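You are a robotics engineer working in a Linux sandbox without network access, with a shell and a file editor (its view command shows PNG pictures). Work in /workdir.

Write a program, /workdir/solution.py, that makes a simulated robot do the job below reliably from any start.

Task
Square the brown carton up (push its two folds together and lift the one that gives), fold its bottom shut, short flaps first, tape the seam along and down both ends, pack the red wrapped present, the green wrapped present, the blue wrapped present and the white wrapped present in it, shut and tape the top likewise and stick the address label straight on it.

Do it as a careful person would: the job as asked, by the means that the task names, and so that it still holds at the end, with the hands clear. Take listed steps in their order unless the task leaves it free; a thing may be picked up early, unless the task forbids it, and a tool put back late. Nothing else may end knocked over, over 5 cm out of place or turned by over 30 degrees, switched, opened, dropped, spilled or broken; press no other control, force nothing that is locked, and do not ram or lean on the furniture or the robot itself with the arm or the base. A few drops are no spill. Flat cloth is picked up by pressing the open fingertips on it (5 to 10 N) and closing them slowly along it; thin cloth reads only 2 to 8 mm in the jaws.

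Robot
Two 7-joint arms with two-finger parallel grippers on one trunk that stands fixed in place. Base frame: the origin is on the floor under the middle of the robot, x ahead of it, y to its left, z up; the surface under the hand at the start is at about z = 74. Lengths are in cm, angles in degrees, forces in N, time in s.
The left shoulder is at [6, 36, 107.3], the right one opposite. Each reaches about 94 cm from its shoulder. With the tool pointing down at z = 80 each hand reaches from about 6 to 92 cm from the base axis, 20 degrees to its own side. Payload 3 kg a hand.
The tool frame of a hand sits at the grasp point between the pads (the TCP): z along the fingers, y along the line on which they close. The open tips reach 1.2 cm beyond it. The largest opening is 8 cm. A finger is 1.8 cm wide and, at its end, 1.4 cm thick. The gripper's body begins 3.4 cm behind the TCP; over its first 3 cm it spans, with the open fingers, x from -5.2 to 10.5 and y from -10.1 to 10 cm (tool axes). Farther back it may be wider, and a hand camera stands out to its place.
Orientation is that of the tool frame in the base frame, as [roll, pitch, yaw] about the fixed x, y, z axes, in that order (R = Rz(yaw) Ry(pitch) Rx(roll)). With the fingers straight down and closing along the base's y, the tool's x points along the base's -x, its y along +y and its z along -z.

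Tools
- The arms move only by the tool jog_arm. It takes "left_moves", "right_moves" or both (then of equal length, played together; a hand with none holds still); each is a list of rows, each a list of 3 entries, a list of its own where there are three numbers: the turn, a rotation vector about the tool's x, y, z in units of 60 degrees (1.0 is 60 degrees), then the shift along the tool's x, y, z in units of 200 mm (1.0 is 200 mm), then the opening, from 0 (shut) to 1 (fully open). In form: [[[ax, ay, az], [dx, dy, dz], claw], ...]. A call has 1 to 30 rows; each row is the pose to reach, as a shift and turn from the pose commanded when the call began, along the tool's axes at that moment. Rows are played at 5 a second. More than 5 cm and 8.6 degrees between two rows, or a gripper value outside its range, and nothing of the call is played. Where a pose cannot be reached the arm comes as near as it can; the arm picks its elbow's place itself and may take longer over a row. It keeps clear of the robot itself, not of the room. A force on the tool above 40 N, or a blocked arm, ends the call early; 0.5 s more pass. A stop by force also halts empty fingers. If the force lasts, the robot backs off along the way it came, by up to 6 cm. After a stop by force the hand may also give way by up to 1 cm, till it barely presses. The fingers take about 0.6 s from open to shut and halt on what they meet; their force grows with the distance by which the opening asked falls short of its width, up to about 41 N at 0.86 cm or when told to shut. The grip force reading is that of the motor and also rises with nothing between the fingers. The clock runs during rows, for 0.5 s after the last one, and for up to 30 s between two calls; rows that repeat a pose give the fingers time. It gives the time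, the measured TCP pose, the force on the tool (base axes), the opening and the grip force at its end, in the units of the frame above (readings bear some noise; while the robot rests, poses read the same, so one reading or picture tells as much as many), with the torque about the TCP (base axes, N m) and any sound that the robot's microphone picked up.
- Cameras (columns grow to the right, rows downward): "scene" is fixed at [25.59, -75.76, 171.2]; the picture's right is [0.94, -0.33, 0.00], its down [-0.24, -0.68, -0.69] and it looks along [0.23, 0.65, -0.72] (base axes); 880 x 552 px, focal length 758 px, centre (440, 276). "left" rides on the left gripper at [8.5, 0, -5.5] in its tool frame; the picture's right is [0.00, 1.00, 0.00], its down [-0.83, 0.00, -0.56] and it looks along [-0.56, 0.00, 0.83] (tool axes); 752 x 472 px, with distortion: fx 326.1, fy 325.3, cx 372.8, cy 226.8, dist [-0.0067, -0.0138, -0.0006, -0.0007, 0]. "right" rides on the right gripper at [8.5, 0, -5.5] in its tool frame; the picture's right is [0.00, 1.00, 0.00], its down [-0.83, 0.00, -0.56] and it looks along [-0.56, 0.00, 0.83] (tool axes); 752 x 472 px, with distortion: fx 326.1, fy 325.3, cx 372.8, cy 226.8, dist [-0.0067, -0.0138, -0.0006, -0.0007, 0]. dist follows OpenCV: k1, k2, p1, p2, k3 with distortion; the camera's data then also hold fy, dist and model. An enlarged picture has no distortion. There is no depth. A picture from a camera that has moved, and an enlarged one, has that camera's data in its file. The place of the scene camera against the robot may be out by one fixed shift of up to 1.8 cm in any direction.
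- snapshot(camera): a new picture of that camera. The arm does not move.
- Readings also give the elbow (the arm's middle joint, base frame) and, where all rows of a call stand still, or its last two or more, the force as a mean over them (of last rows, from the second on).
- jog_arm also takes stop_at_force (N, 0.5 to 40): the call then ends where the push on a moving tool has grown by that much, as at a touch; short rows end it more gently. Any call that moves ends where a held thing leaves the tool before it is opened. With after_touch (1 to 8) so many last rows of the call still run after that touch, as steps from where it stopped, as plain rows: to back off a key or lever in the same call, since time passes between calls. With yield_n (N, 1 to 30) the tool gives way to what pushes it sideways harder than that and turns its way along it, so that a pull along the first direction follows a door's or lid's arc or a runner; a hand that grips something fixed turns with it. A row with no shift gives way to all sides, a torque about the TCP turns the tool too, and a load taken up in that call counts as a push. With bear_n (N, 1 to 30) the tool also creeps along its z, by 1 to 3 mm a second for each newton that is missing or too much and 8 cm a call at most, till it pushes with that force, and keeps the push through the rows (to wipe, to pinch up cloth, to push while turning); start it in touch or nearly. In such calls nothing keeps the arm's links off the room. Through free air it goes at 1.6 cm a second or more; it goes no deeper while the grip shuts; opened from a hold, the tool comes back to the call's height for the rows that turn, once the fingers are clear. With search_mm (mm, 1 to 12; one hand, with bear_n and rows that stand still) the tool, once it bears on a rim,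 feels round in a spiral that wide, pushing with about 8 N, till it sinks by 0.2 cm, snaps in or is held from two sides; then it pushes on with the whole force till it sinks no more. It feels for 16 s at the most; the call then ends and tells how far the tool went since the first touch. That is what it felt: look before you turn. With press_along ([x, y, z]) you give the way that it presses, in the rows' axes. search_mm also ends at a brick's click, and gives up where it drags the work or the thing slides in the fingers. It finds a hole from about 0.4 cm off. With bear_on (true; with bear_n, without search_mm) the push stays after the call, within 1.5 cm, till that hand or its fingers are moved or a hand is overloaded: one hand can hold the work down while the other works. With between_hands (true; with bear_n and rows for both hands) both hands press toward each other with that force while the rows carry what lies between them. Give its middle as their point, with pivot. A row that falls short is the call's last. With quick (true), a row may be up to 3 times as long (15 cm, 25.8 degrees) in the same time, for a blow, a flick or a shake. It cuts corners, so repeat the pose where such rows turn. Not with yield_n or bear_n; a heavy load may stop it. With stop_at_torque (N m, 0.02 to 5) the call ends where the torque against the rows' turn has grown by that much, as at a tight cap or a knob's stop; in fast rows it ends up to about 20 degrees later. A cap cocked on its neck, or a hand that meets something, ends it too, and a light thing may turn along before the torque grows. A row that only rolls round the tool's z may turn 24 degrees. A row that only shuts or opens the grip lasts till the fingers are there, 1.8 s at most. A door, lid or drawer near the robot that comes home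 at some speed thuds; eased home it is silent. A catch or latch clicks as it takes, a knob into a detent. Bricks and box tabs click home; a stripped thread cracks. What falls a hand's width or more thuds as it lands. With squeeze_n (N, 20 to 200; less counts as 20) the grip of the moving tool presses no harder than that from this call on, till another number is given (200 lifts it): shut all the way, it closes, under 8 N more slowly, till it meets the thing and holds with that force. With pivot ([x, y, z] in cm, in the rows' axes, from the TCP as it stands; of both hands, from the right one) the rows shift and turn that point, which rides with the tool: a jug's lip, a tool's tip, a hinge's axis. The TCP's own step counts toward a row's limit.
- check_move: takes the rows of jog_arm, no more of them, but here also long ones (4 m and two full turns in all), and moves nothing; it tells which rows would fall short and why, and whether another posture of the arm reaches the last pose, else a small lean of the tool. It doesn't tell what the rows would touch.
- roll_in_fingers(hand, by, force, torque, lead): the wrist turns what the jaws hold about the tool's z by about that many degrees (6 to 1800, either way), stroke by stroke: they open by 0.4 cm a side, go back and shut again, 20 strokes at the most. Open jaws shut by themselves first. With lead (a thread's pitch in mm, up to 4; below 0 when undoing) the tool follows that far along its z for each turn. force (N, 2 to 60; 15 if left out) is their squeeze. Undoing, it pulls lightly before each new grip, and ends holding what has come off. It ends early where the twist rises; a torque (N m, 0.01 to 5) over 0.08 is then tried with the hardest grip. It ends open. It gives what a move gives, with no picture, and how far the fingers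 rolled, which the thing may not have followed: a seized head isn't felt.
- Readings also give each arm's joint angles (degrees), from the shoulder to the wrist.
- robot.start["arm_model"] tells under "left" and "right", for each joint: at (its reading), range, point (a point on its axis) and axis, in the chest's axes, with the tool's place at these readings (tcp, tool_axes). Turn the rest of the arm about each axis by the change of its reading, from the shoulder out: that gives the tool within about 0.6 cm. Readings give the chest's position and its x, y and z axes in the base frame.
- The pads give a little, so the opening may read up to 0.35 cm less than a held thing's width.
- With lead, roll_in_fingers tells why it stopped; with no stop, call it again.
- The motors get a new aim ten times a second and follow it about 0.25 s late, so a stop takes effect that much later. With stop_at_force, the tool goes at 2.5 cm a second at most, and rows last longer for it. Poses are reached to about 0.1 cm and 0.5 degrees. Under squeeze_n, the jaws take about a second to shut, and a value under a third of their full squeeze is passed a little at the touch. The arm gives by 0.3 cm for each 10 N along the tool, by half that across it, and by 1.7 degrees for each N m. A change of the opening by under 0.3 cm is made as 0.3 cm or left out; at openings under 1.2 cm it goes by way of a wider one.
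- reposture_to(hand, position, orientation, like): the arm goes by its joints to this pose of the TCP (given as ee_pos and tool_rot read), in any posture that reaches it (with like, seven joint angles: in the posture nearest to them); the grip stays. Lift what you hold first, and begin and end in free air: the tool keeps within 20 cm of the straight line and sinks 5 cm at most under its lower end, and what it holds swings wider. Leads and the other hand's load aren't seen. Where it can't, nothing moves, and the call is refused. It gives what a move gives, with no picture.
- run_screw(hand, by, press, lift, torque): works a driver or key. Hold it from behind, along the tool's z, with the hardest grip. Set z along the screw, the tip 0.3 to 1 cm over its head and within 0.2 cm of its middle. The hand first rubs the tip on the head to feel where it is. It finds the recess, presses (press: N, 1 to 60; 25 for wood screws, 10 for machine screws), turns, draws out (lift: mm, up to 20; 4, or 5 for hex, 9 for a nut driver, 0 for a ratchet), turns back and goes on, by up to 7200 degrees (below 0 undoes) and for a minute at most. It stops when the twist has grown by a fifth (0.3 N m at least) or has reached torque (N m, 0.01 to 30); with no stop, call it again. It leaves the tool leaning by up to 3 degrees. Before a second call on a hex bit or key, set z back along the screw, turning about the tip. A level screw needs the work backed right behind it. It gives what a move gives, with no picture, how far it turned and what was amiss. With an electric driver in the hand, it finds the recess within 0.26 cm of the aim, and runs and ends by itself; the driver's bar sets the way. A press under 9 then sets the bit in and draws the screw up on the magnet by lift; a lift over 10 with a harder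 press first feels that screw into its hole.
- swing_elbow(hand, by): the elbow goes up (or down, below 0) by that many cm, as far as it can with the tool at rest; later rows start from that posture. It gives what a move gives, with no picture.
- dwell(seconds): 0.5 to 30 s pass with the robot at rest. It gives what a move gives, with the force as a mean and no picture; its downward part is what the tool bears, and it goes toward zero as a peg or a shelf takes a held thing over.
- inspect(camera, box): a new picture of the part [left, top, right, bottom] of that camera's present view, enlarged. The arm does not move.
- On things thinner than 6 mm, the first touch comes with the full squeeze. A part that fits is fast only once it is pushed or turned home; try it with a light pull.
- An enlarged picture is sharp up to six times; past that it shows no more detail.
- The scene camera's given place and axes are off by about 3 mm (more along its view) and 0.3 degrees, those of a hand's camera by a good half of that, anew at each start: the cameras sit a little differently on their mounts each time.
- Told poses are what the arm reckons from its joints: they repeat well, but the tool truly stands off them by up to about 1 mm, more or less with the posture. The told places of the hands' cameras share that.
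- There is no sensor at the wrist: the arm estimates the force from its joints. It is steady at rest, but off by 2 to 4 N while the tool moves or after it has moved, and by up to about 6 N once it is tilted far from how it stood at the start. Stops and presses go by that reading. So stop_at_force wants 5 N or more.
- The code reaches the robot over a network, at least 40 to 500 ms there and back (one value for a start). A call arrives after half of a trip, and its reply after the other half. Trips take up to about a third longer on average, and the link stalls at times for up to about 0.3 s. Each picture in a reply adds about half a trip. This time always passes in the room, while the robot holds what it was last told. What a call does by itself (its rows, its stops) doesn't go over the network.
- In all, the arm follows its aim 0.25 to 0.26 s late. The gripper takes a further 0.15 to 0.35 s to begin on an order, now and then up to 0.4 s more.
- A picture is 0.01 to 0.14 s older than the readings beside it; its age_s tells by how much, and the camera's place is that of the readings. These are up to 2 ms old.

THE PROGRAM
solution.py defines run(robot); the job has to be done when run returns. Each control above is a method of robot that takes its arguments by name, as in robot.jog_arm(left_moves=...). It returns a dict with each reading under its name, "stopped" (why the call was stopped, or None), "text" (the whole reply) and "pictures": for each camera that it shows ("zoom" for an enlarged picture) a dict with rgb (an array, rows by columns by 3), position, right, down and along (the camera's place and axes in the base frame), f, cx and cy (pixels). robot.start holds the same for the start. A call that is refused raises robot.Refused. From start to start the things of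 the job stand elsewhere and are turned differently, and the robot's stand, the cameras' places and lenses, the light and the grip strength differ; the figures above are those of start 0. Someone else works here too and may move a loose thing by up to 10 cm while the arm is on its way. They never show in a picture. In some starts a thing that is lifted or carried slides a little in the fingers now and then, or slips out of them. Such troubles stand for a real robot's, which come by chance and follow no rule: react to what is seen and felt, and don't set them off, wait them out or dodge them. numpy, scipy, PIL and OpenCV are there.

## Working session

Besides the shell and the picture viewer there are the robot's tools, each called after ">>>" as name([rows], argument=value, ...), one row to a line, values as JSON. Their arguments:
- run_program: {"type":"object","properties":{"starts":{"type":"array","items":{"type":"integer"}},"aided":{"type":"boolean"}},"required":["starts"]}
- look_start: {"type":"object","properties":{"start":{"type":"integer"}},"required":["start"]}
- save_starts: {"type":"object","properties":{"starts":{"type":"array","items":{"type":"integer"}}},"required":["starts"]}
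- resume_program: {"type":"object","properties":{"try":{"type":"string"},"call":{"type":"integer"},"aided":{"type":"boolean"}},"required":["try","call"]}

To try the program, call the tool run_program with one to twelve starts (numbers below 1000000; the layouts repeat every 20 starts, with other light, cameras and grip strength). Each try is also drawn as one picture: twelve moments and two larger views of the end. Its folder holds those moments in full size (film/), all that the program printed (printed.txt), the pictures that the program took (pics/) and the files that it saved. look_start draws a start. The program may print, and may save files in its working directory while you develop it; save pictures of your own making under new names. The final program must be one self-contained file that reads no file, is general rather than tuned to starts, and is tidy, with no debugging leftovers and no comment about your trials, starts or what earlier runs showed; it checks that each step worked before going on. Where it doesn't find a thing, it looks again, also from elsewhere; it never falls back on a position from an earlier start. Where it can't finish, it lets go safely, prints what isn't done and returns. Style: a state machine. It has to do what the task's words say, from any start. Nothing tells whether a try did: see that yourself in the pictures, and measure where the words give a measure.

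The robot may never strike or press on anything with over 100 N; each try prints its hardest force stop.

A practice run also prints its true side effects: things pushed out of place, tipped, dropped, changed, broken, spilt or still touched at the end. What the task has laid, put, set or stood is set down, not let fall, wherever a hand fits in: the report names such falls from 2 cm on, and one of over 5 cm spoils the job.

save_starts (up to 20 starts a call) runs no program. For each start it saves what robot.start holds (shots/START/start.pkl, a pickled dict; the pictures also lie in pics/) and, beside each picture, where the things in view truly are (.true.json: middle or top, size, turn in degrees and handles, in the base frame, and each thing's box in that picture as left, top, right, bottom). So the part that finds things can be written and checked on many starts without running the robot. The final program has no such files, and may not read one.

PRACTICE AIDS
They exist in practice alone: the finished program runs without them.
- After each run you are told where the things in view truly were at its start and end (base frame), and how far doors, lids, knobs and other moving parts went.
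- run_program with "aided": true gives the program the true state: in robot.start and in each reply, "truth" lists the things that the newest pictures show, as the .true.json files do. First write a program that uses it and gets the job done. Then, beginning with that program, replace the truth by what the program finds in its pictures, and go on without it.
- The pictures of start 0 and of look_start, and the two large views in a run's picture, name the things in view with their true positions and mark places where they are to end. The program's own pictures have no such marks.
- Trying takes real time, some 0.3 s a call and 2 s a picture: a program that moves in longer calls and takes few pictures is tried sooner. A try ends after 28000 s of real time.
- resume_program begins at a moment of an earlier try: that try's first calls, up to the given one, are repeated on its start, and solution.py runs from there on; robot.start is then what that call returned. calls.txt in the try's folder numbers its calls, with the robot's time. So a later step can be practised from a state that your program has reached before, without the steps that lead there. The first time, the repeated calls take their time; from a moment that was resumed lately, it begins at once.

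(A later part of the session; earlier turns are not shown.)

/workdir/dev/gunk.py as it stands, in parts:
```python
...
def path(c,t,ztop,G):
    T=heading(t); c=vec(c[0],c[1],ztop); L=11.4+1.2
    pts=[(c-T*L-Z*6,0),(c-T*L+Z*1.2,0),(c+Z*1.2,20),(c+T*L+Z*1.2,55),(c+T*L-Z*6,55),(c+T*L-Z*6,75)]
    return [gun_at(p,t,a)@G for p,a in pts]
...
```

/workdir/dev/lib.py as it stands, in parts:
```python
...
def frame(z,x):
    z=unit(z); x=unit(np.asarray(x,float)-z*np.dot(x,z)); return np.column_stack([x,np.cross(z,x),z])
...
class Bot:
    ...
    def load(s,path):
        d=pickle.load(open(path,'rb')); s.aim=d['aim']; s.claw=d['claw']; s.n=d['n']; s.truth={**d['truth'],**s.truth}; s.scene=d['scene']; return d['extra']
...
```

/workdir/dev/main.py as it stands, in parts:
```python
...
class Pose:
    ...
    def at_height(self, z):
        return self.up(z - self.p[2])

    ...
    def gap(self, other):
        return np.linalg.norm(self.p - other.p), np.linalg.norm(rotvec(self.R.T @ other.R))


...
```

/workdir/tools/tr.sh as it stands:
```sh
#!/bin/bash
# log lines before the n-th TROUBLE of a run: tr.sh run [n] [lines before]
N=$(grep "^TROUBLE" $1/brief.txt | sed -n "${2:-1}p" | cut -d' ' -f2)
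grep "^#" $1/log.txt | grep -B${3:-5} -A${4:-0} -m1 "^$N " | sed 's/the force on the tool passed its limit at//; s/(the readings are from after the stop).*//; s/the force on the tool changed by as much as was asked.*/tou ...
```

>>> run_program(starts=[192,212,232,198,218], aided=true)

```text
start 192: the program ran to its end; ended at 55 s after 32 calls; force stops 0; side effects: parcel label is still touched; parcel back is still touched; picture: runs/073_start192/film.png
truly, at the start (base frame, cm): brown carton middle [59.6, -0.8, 74.2], turned -111.0 degrees; wrapped present middle [58.5, 28.6, 76.5], turned -162.0 degrees; brown carton inside top [55.4, 0.8, 81.8], turned -111.0 degrees; wrapped present middle [48.9, 26.0, 76.7], turned -169.0 degrees; wrapped present middle [56.3, 36.7, 76.2], turned -167.0 degrees; wrapped present middle [46.7, 34.1, 76.4], turned -160.0 degrees; address label middle [70.4, 19.5, 81.5], turned -90.0 degrees; brown carton back wall middle [54.3, -14.8, 75.1], turned to 178.0 degrees (shut 90.0, open 0.0); brown carton back top flap middle [62.6, -17.9, 75.1], turned to 0.0 degrees (shut 90.0, open 0.0); brown carton right wall middle [53.0, -18.1, 74.4], turned to 2.0 degrees (shut 90.0, open 0.0); brown carton back bottom flap middle [46.0, -11.6, 75.1], turned to 0.0 degrees (shut 90.0, open 0.0); brown carton left wall middle [60.8, 2.5, 74.8], turned to 2.0 degrees (shut 90.0, open 0.0); brown carton right top flap middle [61.0, -21.1, 74.4], turned to -0.0 degrees (shut 90.0, open 0.0); brown carton right bottom flap middle [45.1, -15.1, 74.4], turned to -0.0 degrees (shut 90.0, open 0.0); brown carton front top flap middle [67.9, -3.9, 74.2], turned to 0.0 degrees (shut 90.0, open 0.0); brown carton front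 bottom flap middle [51.3, 2.4, 74.2], turned to 0.0 degrees (shut 90.0, open 0.0)
truly, at the end (base frame, cm): brown carton middle [59.7, -0.8, 74.6], turned -111.0 degrees; wrapped present middle [58.5, 28.6, 76.5], turned -162.0 degrees; brown carton inside top [55.4, 0.6, 82.2], turned -111.0 degrees; wrapped present middle [56.3, 36.7, 76.2], turned -167.0 degrees; wrapped present middle [46.7, 34.1, 76.4], turned -160.0 degrees; address label middle [47.5, -6.9, 79.7], turned -113.0 degrees; brown carton right wall middle [53.1, -18.1, 74.2], turned to 2.0 degrees (shut 90.0, open 0.0); brown carton right top flap middle [61.1, -21.1, 74.2], turned to 0.3 degrees (shut 90.0, open 0.0); brown carton back wall middle [54.4, -14.8, 74.9], turned to 178.0 degrees (shut 90.0, open 0.0); brown carton back top flap middle [62.7, -18.0, 74.9], turned to 0.0 degrees (shut 90.0, open 0.0); brown carton back bottom flap middle [46.1, -11.7, 74.9], turned to 0.0 degrees (shut 90.0, open 0.0); brown carton right bottom flap middle [45.2, -15.1, 74.2], turned to 0.0 degrees (shut 90.0, open 0.0); brown carton front bottom flap middle [51.4, 2.4, 74.6], turned to 0.0 degrees (shut 90.0, open 0.0); brown carton left bottom flap middle [53.0, 5.5, 75.3], turned to 0.0 degrees (shut 90.0, open 0.0); brown carton left wall middle [60.9, 2.5, 75.3], turned to 2.0 degrees (shut 90.0, open 0.0); red tape gun middle [54.5, -46.7, 76.9], turned 14.0 degrees
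truly, parts that move: brown carton back wall turns from 90 (shut) to 0 (open) degrees: 178 at the start, 178 to 178 on the way, 178 at the end; brown carton back top flap turns from 90 (shut) to 0 (open) degrees: 0 at the start, 0 to 0 on the way, 0 at the end; brown carton right wall turns from 90 (shut) to 0 (open) degrees: 2 at the start, 2 to 2 on the way, 2 at the end; brown carton back bottom flap turns from 90 (shut) to 0 (open) degrees: 0 at the start, 0 to 0 on the way, 0 at the end; brown carton left wall turns from 90 (shut) to 0 (open) degrees: 2 at the start, 2 to 2 on the way, 2 at the end; brown carton right top flap turns from 90 (shut) to 0 (open) degrees: -0 at the start, -0 to 0.3 on the way, 0.3 at the end; brown carton right bottom flap turns from 90 (shut) to 0 (open) degrees: -0 at the start, -0 to -0 on the way, 0 at the end; brown carton front top flap turns from 90 (shut) to 0 (open) degrees: 0 at the start, 0 to 0 on the way, 0 at the end

start 212: the program ran to its end; ended at 55 s after 28 calls; force stops 0; side effects: parcel back is still touched; picture: runs/073_start212/film.png
truly, at the start (base frame, cm): brown carton middle [59.6, -0.8, 74.2], turned -111.0 degrees; wrapped present middle [58.5, 28.6, 76.5], turned -162.0 degrees; brown carton inside top [55.4, 0.8, 81.8], turned -111.0 degrees; wrapped present middle [48.9, 26.0, 76.7], turned -169.0 degrees; wrapped present middle [56.3, 36.7, 76.2], turned -167.0 degrees; wrapped present middle [46.7, 34.1, 76.4], turned -160.0 degrees; address label middle [70.4, 19.5, 81.5], turned -90.0 degrees; brown carton back top flap middle [62.6, -17.9, 75.1], turned to 0.0 degrees (shut 90.0, open 0.0); brown carton front top flap middle [67.9, -3.9, 74.2], turned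 to 0.0 degrees (shut 90.0, open 0.0); brown carton back wall middle [54.3, -14.8, 75.1], turned to 178.0 degrees (shut 90.0, open 0.0); brown carton right top flap middle [61.0, -21.1, 74.4], turned to -0.0 degrees (shut 90.0, open 0.0); brown carton left top flap middle [68.8, -0.5, 74.8], turned to 0.0 degrees (shut 90.0, open 0.0); brown carton right wall middle [53.0, -18.1, 74.4], turned to 2.0 degrees (shut 90.0, open 0.0); brown carton left wall middle [60.8, 2.5, 74.8], turned to 2.0 degrees (shut 90.0, open 0.0); carton leaflet middle [88.7, -15.3, 87.3], turned -101.0 degrees; brown carton back bottom flap middle [46.0, -11.6, 75.1], turned to 0.0 degrees (shut 90.0, open 0.0)
truly, at the end (base frame, cm): brown carton middle [59.4, -0.6, 74.6], turned -110.0 degrees; wrapped present middle [58.5, 28.6, 76.5], turned -162.0 degrees; wrapped present middle [48.9, 26.0, 76.7], turned -169.0 degrees; wrapped present middle [56.3, 36.7, 76.2], turned -167.0 degrees; wrapped present middle [46.7, 34.1, 76.4], turned -160.0 degrees; address label middle [52.5, -9.0, 75.3], turned -110.0 degrees; brown carton back bottom flap middle [45.9, -11.6, 74.9], turned to 0.8 degrees (shut 90.0, open 0.0); brown carton right wall middle [53.0, -17.9, 74.2], turned to 2.0 degrees (shut 90.0, open 0.0); brown carton right top flap middle [60.9, -20.9, 74.2], turned to 0.4 degrees (shut 90.0, open 0.0); brown carton right bottom flap middle [45.0, -15.0, 74.2], turned to -0.4 degrees (shut 90.0, open 0.0); brown carton back wall middle [54.2, -14.7, 75.0], turned to 178.0 degrees (shut 90.0, open 0.0); brown carton front bottom flap middle [51.1, 2.5, 74.6], turned to 0.0 degrees (shut 90.0, open 0.0); brown carton back top flap middle [62.5, -17.8, 74.9], turned to -0.0 degrees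 (shut 90.0, open 0.0); brown carton left bottom flap middle [52.7, 5.6, 75.4], turned to 0.0 degrees (shut 90.0, open 0.0); brown carton left wall middle [60.6, 2.7, 75.3], turned to 2.0 degrees (shut 90.0, open 0.0); brown carton front top flap middle [67.7, -3.7, 74.6], turned to 0.4 degrees (shut 90.0, open 0.0)
truly, parts that move: brown carton back top flap turns from 90 (shut) to 0 (open) degrees: 0 at the start, 0 to 0 on the way, -0 at the end; brown carton front top flap turns from 90 (shut) to 0 (open) degrees: 0 at the start, 0 to 0.4 on the way, 0.4 at the end; brown carton back wall turns from 90 (shut) to 0 (open) degrees: 178 at the start, 178 to 178 on the way, 178 at the end; brown carton right top flap turns from 90 (shut) to 0 (open) degrees: -0 at the start, -0 to 0.4 on the way, 0.4 at the end; brown carton left top flap turns from 90 (shut) to 0 (open) degrees: 0 at the start, 0 to 0 on the way, 0 at the end; brown carton right wall turns from 90 (shut) to 0 (open) degrees: 2 at the start, 2 to 2 on the way, 2 at the end; brown carton left wall turns from 90 (shut) to 0 (open) degrees: 2 at the start, 2 to 2 on the way, 2 at the end; brown carton back bottom flap turns from 90 (shut) to 0 (open) degrees: 0 at the start, 0 to 1.1 on the way, 0.8 at the end

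start 232: the program ran to its end; ended at 54 s after 30 calls; force stops 0; side effects: parcel back is still touched; picture: runs/073_start232/film.png
truly, at the start (base frame, cm): brown carton middle [59.6, -0.7, 74.2], turned -111.0 degrees; wrapped present middle [58.5, 28.7, 76.5], turned -162.0 degrees; brown carton inside top [55.4, 0.8, 81.8], turned -111.0 degrees; wrapped present middle [48.9, 26.0, 76.7], turned -169.0 degrees; wrapped present middle [56.3, 36.8, 76.2], turned -167.0 degrees; wrapped present middle [46.6, 34.1, 76.4], turned -160.0 degrees; address label middle [70.4, 19.5, 81.5], turned -90.0 degrees; brown carton back wall middle [54.3, -14.8, 75.1], turned to 178.0 degrees (shut 90.0, open 0.0); brown carton back top flap middle [62.6, -17.9, 75.1], turned to 0.0 degrees (shut 90.0, open 0.0); brown carton right wall middle [53.1, -18.1, 74.4], turned to 2.0 degrees (shut 90.0, open 0.0); brown carton right top flap middle [61.0, -21.1, 74.4], turned to -0.0 degrees (shut 90.0, open 0.0); brown carton back bottom flap middle [46.0, -11.6, 75.1], turned to 0.0 degrees (shut 90.0, open 0.0); brown carton front top flap middle [67.9, -3.9, 74.2], turned to 0.0 degrees (shut 90.0, open 0.0); brown carton left wall middle [60.8, 2.5, 74.8], turned to 2.0 degrees (shut 90.0, open 0.0); brown carton left top flap middle [68.8, -0.5, 74.8], turned to 0.0 degrees (shut 90.0, open 0.0); brown carton right bottom flap middle [45.1, -15.0, 74.4], turned to -0.0 degrees (shut 90.0, open 0.0)
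truly, at the end (base frame, cm): brown carton middle [58.9, -0.2, 74.6], turned -109.0 degrees; wrapped present middle [58.5, 28.7, 76.5], turned -162.0 degrees; brown carton inside top [54.6, 1.0, 82.2], turned -109.0 degrees; wrapped present middle [48.9, 26.0, 76.7], turned -169.0 degrees; wrapped present middle [56.3, 36.8, 76.2], turned -167.0 degrees; wrapped present middle [46.6, 34.1, 76.4], turned -160.0 degrees; address label middle [52.3, -8.0, 75.4], turned -109.0 degrees; brown carton right wall middle [52.8, -17.7, 74.2], turned to 2.0 degrees (shut 90.0, open 0.0); brown carton back bottom flap middle [45.6, -11.4, 74.9], turned to 0.4 degrees (shut 90.0, open 0.0); brown carton right top flap middle [60.8, -20.5, 74.2], turned to 0.0 degrees (shut 90.0, open 0.0); brown carton back wall middle [53.9, -14.4, 74.9], turned to 178.0 degrees (shut 90.0, open 0.0); brown carton back top flap middle [62.3, -17.3, 74.9], turned to 0.0 degrees (shut 90.0, open 0.0); brown carton right bottom flap middle [44.8, -14.9, 74.2], turned to 0.0 degrees (shut 90.0, open 0.0); brown carton front bottom flap middle [50.5, 2.7, 74.6], turned to 0.0 degrees (shut 90.0, open 0.0); brown carton left bottom flap middle [52.1, 5.9, 75.3], turned to 0.0 degrees (shut 90.0, open 0.0); brown carton left wall middle [60.1, 3.1, 75.3], turned to 2.0 degrees (shut 90.0, open 0.0)
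truly, parts that move: brown carton back wall turns from 90 (shut) to 0 (open) degrees: 178 at the start, 178 to 178 on the way, 178 at the end; brown carton back top flap turns from 90 (shut) to 0 (open) degrees: 0 at the start, 0 to 0 on the way, 0 at the end; brown carton right wall turns from 90 (shut) to 0 (open) degrees: 2 at the start, 2 to 2 on the way, 2 at the end; brown carton right top flap turns from 90 (shut) to 0 (open) degrees: -0 at the start, -0 to -0 on the way, 0 at the end; brown carton back bottom flap turns from 90 (shut) to 0 (open) degrees: 0 at the start, 0 to 0.4 on the way, 0.4 at the end; brown carton front top flap turns from 90 (shut) to 0 (open) degrees: 0 at the start, 0 to 0 on the way, 0 at the end; brown carton left wall turns from 90 (shut) to 0 (open) degrees: 2 at the start, 2 to 2 on the way, 2 at the end; brown carton left top flap turns from 90 (shut) to 0 (open) degrees: 0 at the start, 0 to 0 on the way, 0 at the end

start 198: the program ran to its end; ended at 67 s after 32 calls; force stops 0; side effects: parcel label is still touched; parcel gun is still touched; picture: runs/073_start198/film.png
truly, at the start (base frame, cm): brown carton middle [51.5, -1.0, 74.2], turned -90.0 degrees; wrapped present middle [41.5, 24.4, 76.5], turned 91.0 degrees; brown carton inside top [47.0, -1.0, 81.8], turned -90.0 degrees; wrapped present middle [41.9, 34.4, 76.7], turned 84.0 degrees; wrapped present middle [49.9, 24.2, 76.2], turned 86.0 degrees; wrapped present middle [50.3, 34.2, 76.4], turned 93.0 degrees; address label middle [65.4, 24.5, 81.5], turned -90.0 degrees; brown carton left top flap middle [60.0, 2.5, 74.8], turned to 0.0 degrees (shut 90.0, open 0.0); brown carton front top flap middle [60.4, -1.0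, 74.2], turned to 0.0 degrees (shut 90.0, open 0.0); brown carton left wall middle [51.5, 2.5, 74.8], turned to 2.0 degrees (shut 90.0, open 0.0); brown carton back top flap middle [60.4, -16.0, 75.1], turned to 0.0 degrees (shut 90.0, open 0.0); brown carton back wall middle [51.5, -16.0, 75.1], turned to 178.0 degrees (shut 90.0, open 0.0); present board middle [45.9, 29.3, 74.4], turned 88.0 degrees; brown carton left bottom flap middle [43.0, 2.5, 74.8], turned to 0.0 degrees (shut 90.0, open 0.0); brown carton front bottom flap middle [42.6, -1.0, 74.2], turned to 0.0 degrees (shut 90.0, open 0.0); brown carton right top flap middle [60.0, -19.5, 74.4], turned to -0.0 degrees (shut 90.0, open 0.0)
truly, at the end (base frame, cm): brown carton middle [44.6, -2.4, 74.2], turned -107.0 degrees; wrapped present middle [41.5, 24.4, 76.5], turned 91.0 degrees; brown carton inside top [40.4, -1.1, 81.8], turned -107.0 degrees; wrapped present middle [41.9, 34.4, 76.7], turned 84.0 degrees; wrapped present middle [51.5, 24.2, 76.2], turned 86.0 degrees; wrapped present middle [50.3, 34.2, 76.4], turned 93.0 degrees; address label middle [40.4, -12.1, 78.8], turned -107.0 degrees; brown carton right top flap middle [47.3, -22.6, 74.4], turned to -0.0 degrees (shut 90.0, open 0.0); brown carton back top flap middle [48.7, -19.3, 75.1], turned to 0.0 degrees (shut 90.0, open 0.0); brown carton back wall middle [40.2, -16.7, 75.1], turned to 178.0 degrees (shut 90.0, open 0.0); brown carton back bottom flap middle [31.7, -14.1, 75.1], turned to 0.1 degrees (shut 90.0, open 0.0); red tape gun middle [53.6, -38.1, 76.9], turned 10.0 degrees; brown carton right wall middle [39.2, -20.1, 74.4], turned to 2.0 degrees (shut 90.0, open 0.0); brown carton right bottom flap middle [31.1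, -17.6, 74.4], turned to -0.0 degrees (shut 90.0, open 0.0); brown carton front bottom flap middle [36.1, 0.2, 74.2], turned to 0.1 degrees (shut 90.0, open 0.0); brown carton left wall middle [45.7, 1.0, 74.8], turned to 2.0 degrees (shut 90.0, open 0.0)
truly, parts that move: brown carton left top flap turns from 90 (shut) to 0 (open) degrees: 0 at the start, 0 to 0 on the way, 0 at the end; brown carton front top flap turns from 90 (shut) to 0 (open) degrees: 0 at the start, 0 to 0 on the way, 0 at the end; brown carton left wall turns from 90 (shut) to 0 (open) degrees: 2 at the start, 2 to 2 on the way, 2 at the end; brown carton back top flap turns from 90 (shut) to 0 (open) degrees: 0 at the start, 0 to 0 on the way, 0 at the end; brown carton back wall turns from 90 (shut) to 0 (open) degrees: 178 at the start, 178 to 178 on the way, 178 at the end; brown carton left bottom flap turns from 90 (shut) to 0 (open) degrees: 0 at the start, 0 to 0 on the way, 0 at the end; brown carton front bottom flap turns from 90 (shut) to 0 (open) degrees: 0 at the start, 0 to 0.1 on the way, 0.1 at the end; brown carton right top flap turns from 90 (shut) to 0 (open) degrees: -0 at the start, -0 to -0 on the way, -0 at the end

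start 218: the program ran to its end; ended at 53 s after 30 calls; force stops 0; side effects: parcel gun is still touched; picture: runs/073_start218/film.png
truly, at the start (base frame, cm): brown carton middle [51.5, -1.0, 74.2], turned -90.0 degrees; wrapped present middle [41.5, 24.5, 76.5], turned 91.0 degrees; brown carton inside top [47.0, -1.0, 81.8], turned -90.0 degrees; wrapped present middle [41.9, 34.5, 76.7], turned 84.0 degrees; wrapped present middle [49.9, 24.2, 76.2], turned 86.0 degrees; wrapped present middle [50.3, 34.2, 76.4], turned 93.0 degrees; address label middle [65.4, 24.5, 81.5], turned -90.0 degrees; present board middle [45.9, 29.3, 74.4], turned 88.0 degrees; brown carton left wall middle [51.5, 2.5, 74.8], turned to 2.0 degrees (shut 90.0, open 0.0); brown carton front bottom flap middle [42.6, -1.0, 74.2], turned to 0.0 degrees (shut 90.0, open 0.0); brown carton left bottom flap middle [43.0, 2.5, 74.8], turned to 0.0 degrees (shut 90.0, open 0.0); brown carton back wall middle [51.5, -16.0, 75.1], turned to 178.0 degrees (shut 90.0, open 0.0); brown carton back bottom flap middle [42.6, -16.0, 75.1], turned to 0.0 degrees (shut 90.0, open 0.0); brown carton left top flap middle [60.0, 2.5, 74.8], turned to 0.0 degrees (shut 90.0, open 0.0); brown carton front top flap middle [60.4, -1.0, 74.2], turned to 0.0 degrees (shut 90.0, open 0.0); brown carton right wall middle [51.5, -19.5, 74.4], turned to 2.0 degrees (shut 90.0, open 0.0)
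truly, at the end (base frame, cm): brown carton middle [50.7, -0.9, 74.2], turned -90.0 degrees; wrapped present middle [41.5, 24.5, 76.5], turned 91.0 degrees; brown carton inside top [46.3, -0.9, 81.8], turned -90.0 degrees; wrapped present middle [41.9, 34.5, 76.7], turned 84.0 degrees; address label middle [47.1, -11.1, 75.3], turned -90.0 degrees; brown carton back bottom flap middle [41.7, -15.8, 75.1], turned to 0.2 degrees (shut 90.0, open 0.0); brown carton right bottom flap middle [42.1, -19.3, 74.4], turned to -0.0 degrees (shut 90.0, open 0.0); brown carton back wall middle [50.6, -15.9, 75.1], turned to 178.0 degrees (shut 90.0, open 0.0); brown carton front bottom flap middle [41.8, -0.8, 74.2], turned to 0.1 degrees (shut 90.0, open 0.0); brown carton back top flap middle [59.5, -16.0, 75.1], turned to 0.0 degrees (shut 90.0, open 0.0); red tape gun middle [53.5, -38.0, 76.9], turned 10.0 degrees; brown carton left bottom flap middle [42.3, 2.7, 74.8], turned to 0.0 degrees (shut 90.0, open 0.0); brown carton left wall middle [50.7, 2.6, 74.8], turned to 2.0 degrees (shut 90.0, open 0.0); brown carton front top flap middle [59.6, -1.0, 74.2], turned to 0.0 degrees (shut 90.0, open 0.0); brown carton left top flap middle [59.2, 2.5, 74.8], turned to 0.0 degrees (shut 90.0, open 0.0); carton leaflet middle [84.5, -3.5, 87.3], turned -90.0 degrees
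truly, parts that move: brown carton left wall turns from 90 (shut) to 0 (open) degrees: 2 at the start, 2 to 2 on the way, 2 at the end; brown carton front bottom flap turns from 90 (shut) to 0 (open) degrees: 0 at the start, 0 to 0.1 on the way, 0.1 at the end; brown carton left bottom flap turns from 90 (shut) to 0 (open) degrees: 0 at the start, 0 to 0 on the way, 0 at the end; brown carton back wall turns from 90 (shut) to 0 (open) degrees: 178 at the start, 178 to 178 on the way, 178 at the end; brown carton back bottom flap turns from 90 (shut) to 0 (open) degrees: 0 at the start, 0 to 0.2 on the way, 0.2 at the end; brown carton left top flap turns from 90 (shut) to 0 (open) degrees: 0 at the start, 0 to 0 on the way, 0 at the end; brown carton front top flap turns from 90 (shut) to 0 (open) degrees: 0 at the start, 0 to 0 on the way, 0 at the end; brown carton right wall turns from 90 (shut) to 0 (open) degrees: 2 at the start, 2 to 2 on the way, 2 at the end
```

```bash
cd /workdir; for r in runs/073_*; do echo $r; grep -v "find_\|^>" $r/brief.txt | cut -c1-150; done
```

```text
runs/073_start192
lifted in hand [-0.0,-0.9,5.5] z [86.9, 95.4] tilt 51 size [7.6, 11.4, 0.0] o 0.03 g39
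laid K [-0.3,3.6,2.0] z [0.0,4.0] tilt 34 yaw0 F [-1,2,3]
-0.3 K [-0.9,3.6,2.7] z [-0.1,5.5] tilt 48 yaw0 F [-2,3,10]
-0.6 K [-1.1,3.5,2.9] z [-0.1,5.9] tilt 52 yaw0 F [-3,4,14]
open K [0.4,3.5,1.3] z [0.0,2.6] tilt 13 yaw-1 F [0,2,1]
back 1 K [-0.5,3.5,1.7] z [-0.1,3.5] tilt 18 yaw-3 F [1,1,1]
back 2 K [-1.1,3.4,2.1] z [-0.1,4.3] tilt 22 yaw-3 F [1,1,0]
back 3 K [-1.9,3.3,2.5] z [-0.1,5.1] tilt 26 yaw-3 F [2,3,0]
back 8 K [-6.5,3.6,4.4] z [-0.1,9.0] tilt 52 yaw-3 F [0,1,2]
runs/073_start198
lifted in hand [-0.6,-0.9,5.3] z [87.0, 95.5] tilt 51 size [7.6, 11.4, 0.0] o 0.04 g40
laid K [0.2,3.2,1.5] z [0.0,3.1] tilt 0 yaw0 F [0,0,-1]
-0.3 K [0.2,3.2,1.5] z [0.0,3.0] tilt 0 yaw0 F [-1,1,3]
-0.6 K [0.2,3.2,1.5] z [0.0,3.0] tilt 0 yaw0 F [-2,3,10]
open K [0.0,3.2,1.3] z [0.0,2.7] tilt 1 yaw0 F [0,0,-1]
back 1 K [-0.5,3.2,1.7] z [0.0,3.5] tilt 25 yaw-1 F [1,1,-3]
back 2 K [-1.4,3.1,2.1] z [0.0,4.3] tilt 31 yaw-2 F [1,3,-4]
back 3 K [-2.3,2.9,2.5] z [0.0,5.1] tilt 37 yaw-4 F [2,0,-3]
back 8 K [-7.8,2.7,3.5] z [0.0,7.0] tilt 57 yaw-17 F [1,1,-4]
runs/073_start212
lifted in hand [-0.3,-0.8,5.6] z [86.7, 95.3] tilt 51 size [7.6, 11.4, 0.0] o 0.04 g34
laid K [0.4,3.4,1.5] z [-0.1,3.1] tilt 1 yaw0 F [-3,0,6]
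-0.3 K [0.4,3.4,1.5] z [-0.1,3.1] tilt 1 yaw0 F [-4,0,12]
-0.6 K [0.4,3.4,1.5] z [-0.1,3.0] tilt 2 yaw0 F [-6,0,16]
open K [0.3,3.3,1.3] z [-0.1,2.7] tilt 2 yaw0 F [-1,-1,0]
back 1 K [-0.2,3.4,1.5] z [-0.1,3.2] tilt 17 yaw0 F [1,0,-1]
back 2 K [-0.5,3.5,0.0] z [-0.2,0.2] tilt 2 yaw0 F [0,-1,-1]
runs/073_start218
lifted in hand [-0.4,-0.9,5.7] z [86.6, 95.2] tilt 51 size [7.6, 11.4, 0.0] o 0.03 g44
laid K [0.4,3.5,1.5] z [0.0,3.0] tilt 2 yaw0 F [-1,3,6]
-0.3 K [0.4,3.5,1.5] z [0.0,3.0] tilt 2 yaw0 F [-3,5,11]
-0.6 K [0.4,3.4,1.4] z [0.0,2.9] tilt 2 yaw1 F [-3,5,17]
open K [0.2,3.5,1.3] z [0.0,2.6] tilt 2 yaw1 F [-1,1,0]
back 1 K [-0.3,3.5,1.6] z [0.0,3.2] tilt 23 yaw0 F [0,2,0]
back 2 K [-0.8,3.5,1.8] z [0.0,3.6] tilt 20 yaw0 F [1,3,0]
back 3 K [-1.3,3.5,0.0] z [0.0,0.0] tilt 0 yaw0 F [0,3,0]
runs/073_start232
lifted in hand [-0.1,-0.8,5.4] z [86.9, 95.4] tilt 51 size [7.6, 11.4, 0.0] o 0.03 g26
laid K [0.3,3.5,1.6] z [-0.1,3.2] tilt 1 yaw-0 F [0,-2,2]
-0.3 K [0.3,3.5,1.5] z [-0.1,3.1] tilt 2 yaw1 F [0,-1,6]
-0.6 K [0.3,3.5,1.5] z [-0.1,3.1] tilt 2 yaw1 F [-3,1,13]
open K [0.0,3.5,1.3] z [-0.1,2.8] tilt 2 yaw1 F [0,-1,-1]
back 1 K [-0.5,3.5,1.7] z [-0.1,3.5] tilt 24 yaw1 F [1,-1,-2]
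back 2 K [-0.8,3.6,1.8] z [-0.1,3.7] tilt 20 yaw2 F [1,-1,-2]
back 3 K [-1.2,3.7,0.1] z [-0.1,0.2] tilt 2 yaw2 F [0,-1,-1]
```

```bash
cd /workdir
tools/tr.sh runs/067_start196 1 4 2; tools/tr.sh runs/067_start196 2 1 0;  tools/tr.sh runs/067_start196 3 1 0; tail -1 runs/067_start196/brief.txt; echo; grep TROUBLE runs/067_start201/brief.txt | cut -c1-150; tools/tr.sh runs/067_start201 2 5 1; tail -1 runs/067_start201/brief.txt; python3 - <<'E'
import sys,pickle,glob; sys.path.insert(0,'/workdir/dev')
import main
o=[]
for f in sorted(glob.glob('/workdir/runs/06[4-7]*/state_*.pkl')):
    d=pickle.load(open(f,'rb'))
    if d['state']=='hold_flaps_shut':
        j=d['job']; g=j['carton'].frame.gap(j['place'].at_height(j['carton'].frame.p[2]))
        o.append((round(g[0],1),round(g[1]),f.split('/')[3][9:],d['n']))
print(len(o),sorted(o,reverse=True)[:14]); print(sorted(o,key=lambda x:-x[1])[:10])
E
```

```text
#215 t511 rep views_across:1284 measure:1291 | l[47.8,-0.7,111.9] F[2,-1,0] o7.75 g0 q[59,0,-17,112,0,69,-24]
#216 snapshot left views_across:1285 measure:1291
#217 snapshot right views_across:1285 measure:1291
#218 t515  stand_by:1300 pack:1865 | r[47.7,-40.2,112.0] F[0,1,-1] o8.0 g0 q[34,-30,-35,136,-18,71,-56]
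#219 t519  reach_for:1801 pack:1869 | l[40.2,21.0,101.0] F[2,0,2] o7.75 g0 q[49,-29,-22,155,-24,53,-76] stopped in row 10 (left hand): the arm was blocked (forearm on something outside); the commanded pose is now the measured one
#220 t522  views_across:1283 measure:1291 | l[47.8,-0.7,111.9] F[1,0,1] o7.75 g0 q[52,0,-11,112,0,69,-24] | r[47.8,-24.2,112.0] F[0,1,-1] o8.0 g0 q[41,-24,-23,134,-10,68,-41]
#221 t524 rep views_across:1284 measure:1291 | l[47.8,-0.6,111.9] F[1,1,1] o7.75 g0 q[52,0,-11,112,0,69,-24]
#224 t528  stand_by:1300 pack:1865 | r[47.8,-40.3,112.0] F[0,1,-1] o8.0 g0 q[33,-30,-34,136,-17,70,-56]
#225 t532  reach_for:1801 pack:1869 | l[39.4,23.2,100.0] F[1,1,0] o7.75 g0 q[43,-31,-20,159,-24,51,-84] stopped in row 11 (left hand): the arm was blocked (forearm on something outside); the commanded pose is now the measured one
#230 t541  stand_by:1300 pack:1865 | r[47.8,-40.3,112.0] F[-1,2,-1] o8.0 g0 q[31,-29,-32,136,-16,70,-57]
#231 t544  reach_for:1801 pack:1869 | l[38.8,25.0,99.0] F[1,1,2] o7.75 g0 q[40,-33,-20,162,-26,49,-89] stopped in row 12 (left hand): the arm was blocked (forearm on something outside); the commanded pose is now the measured one
END #375 t900 real2195 elbow45/54 margin(1, 'lJ6#299') done10

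TROUBLE #274 fold_long_flaps left hand out of reach, approached as far as the arm can
TROUBLE #295 fold_long_flaps left hand out of reach, approached as far as the arm can
TROUBLE #300 look_again stopped in row 9 (left hand): the arm was blocked (forearm on something outside)
TROUBLE #317 fold_long_flaps left hand out of reach, approached as far as the arm can
TROUBLE #322 look_again stopped in row 7 (left hand): the arm was blocked (forearm on something outside)
TROUBLE #323 look_again stopped in row 3 (left hand): the arm was blocked
TROUBLE #324 look_again stopped in row 4 (left hand): the arm was blocked (forearm on something outside)
#290 t683  fold_long_flaps:1480 | l[41.6,-4.9,96.1] F[0,1,0] o0.0 g0 q[22,5,26,133,0,35,-13]
#291 t685  fold_long_flaps:1482 | l[39.1,-6.0,93.3] F[1,2,-1] o0.0 g0 q[24,6,29,146,17,3,-26]
#292 t686  fold_long_flaps:1483 | l[39.1,-6.0,92.1] F[1,2,-1] o0.0 g0 q[25,8,28,146,16,1,-25]
#293 t689  fold_long_flaps:1484 | r[47.9,-10.4,88.3] F[-2,-1,2] o0.0 g35 q[60,18,-41,132,61,62,-142]
#294 t692  fold_long_flaps:1485 | l[41.3,-10.0,88.2] F[-1,4,-2] o0.0 g0 q[20,26,34,141,13,-22,-28]
#295 t694  fold_long_flaps:1486 | l[41.5,-10.2,87.7] F[2,3,12] o0.0 g0 q[22,29,31,142,6,-31,-25] | r[47.8,-10.1,87.0] F[-1,-1,4] o0.0 g35 q[55,23,-38,130,67,69,-149] left hand :row 3 (row 3: joint 6 at its end (1 is at the shoulder); short 
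#296 t697  let_go:2006 | l[39.3,-6.5,91.4] F[1,4,-4] o0.0 g0 q[12,20,38,151,-2,-31,-17]
END #324 t766 real1776 elbow48/54 margin(0, 'lJ6#274') done7
113 [(np.float64(4.9), 2, '166', 81), (np.float64(3.6), 10, '187', 295), (np.float64(3.5), 12, '195', 628), (np.float64(3.5), 12, '195', 587), (np.float64(3.4), 12, '195', 545), (np.float64(3.4), 12, '195', 504), (np.float64(3.2), 12, '195', 462), (np.float64(3.2), 12, '195', 421), (np.float64(3.2), 2, '181', 292), (np.float64(3.1), 12, '195', 379), (np.float64(3.0), 12, '195', 338), (np.float64(1.6), 2, '147', 284), (np.float64(1.6), 2, '145', 278), (np.float64(1.6), 1, '143', 84)]
[(np.float64(3.0), 12, '195', 338), (np.float64(3.1), 12, '195', 379), (np.float64(3.2), 12, '195', 421), (np.float64(3.2), 12, '195', 462), (np.float64(3.4), 12, '195', 504), (np.float64(3.4), 12, '195', 545), (np.float64(3.5), 12, '195', 587), (np.float64(3.5), 12, '195', 628), (np.float64(3.6), 10, '187', 295), (np.float64(1.2), 5, '161', 317)]
```

```bash
cd /workdir; ls; wc -l src/*.py
```

```text
dev
pics
runs
shots
solution.py
src
start0
tools
view
   130 src/p1_geom.py
   169 src/p2_vision.py
   284 src/p3_things.py
   127 src/p4_carton.py
   204 src/p5_poses.py
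   160 src/p6_scene.py
   132 src/p7_arms.py
   833 src/p8_job.py
  2039 total
```

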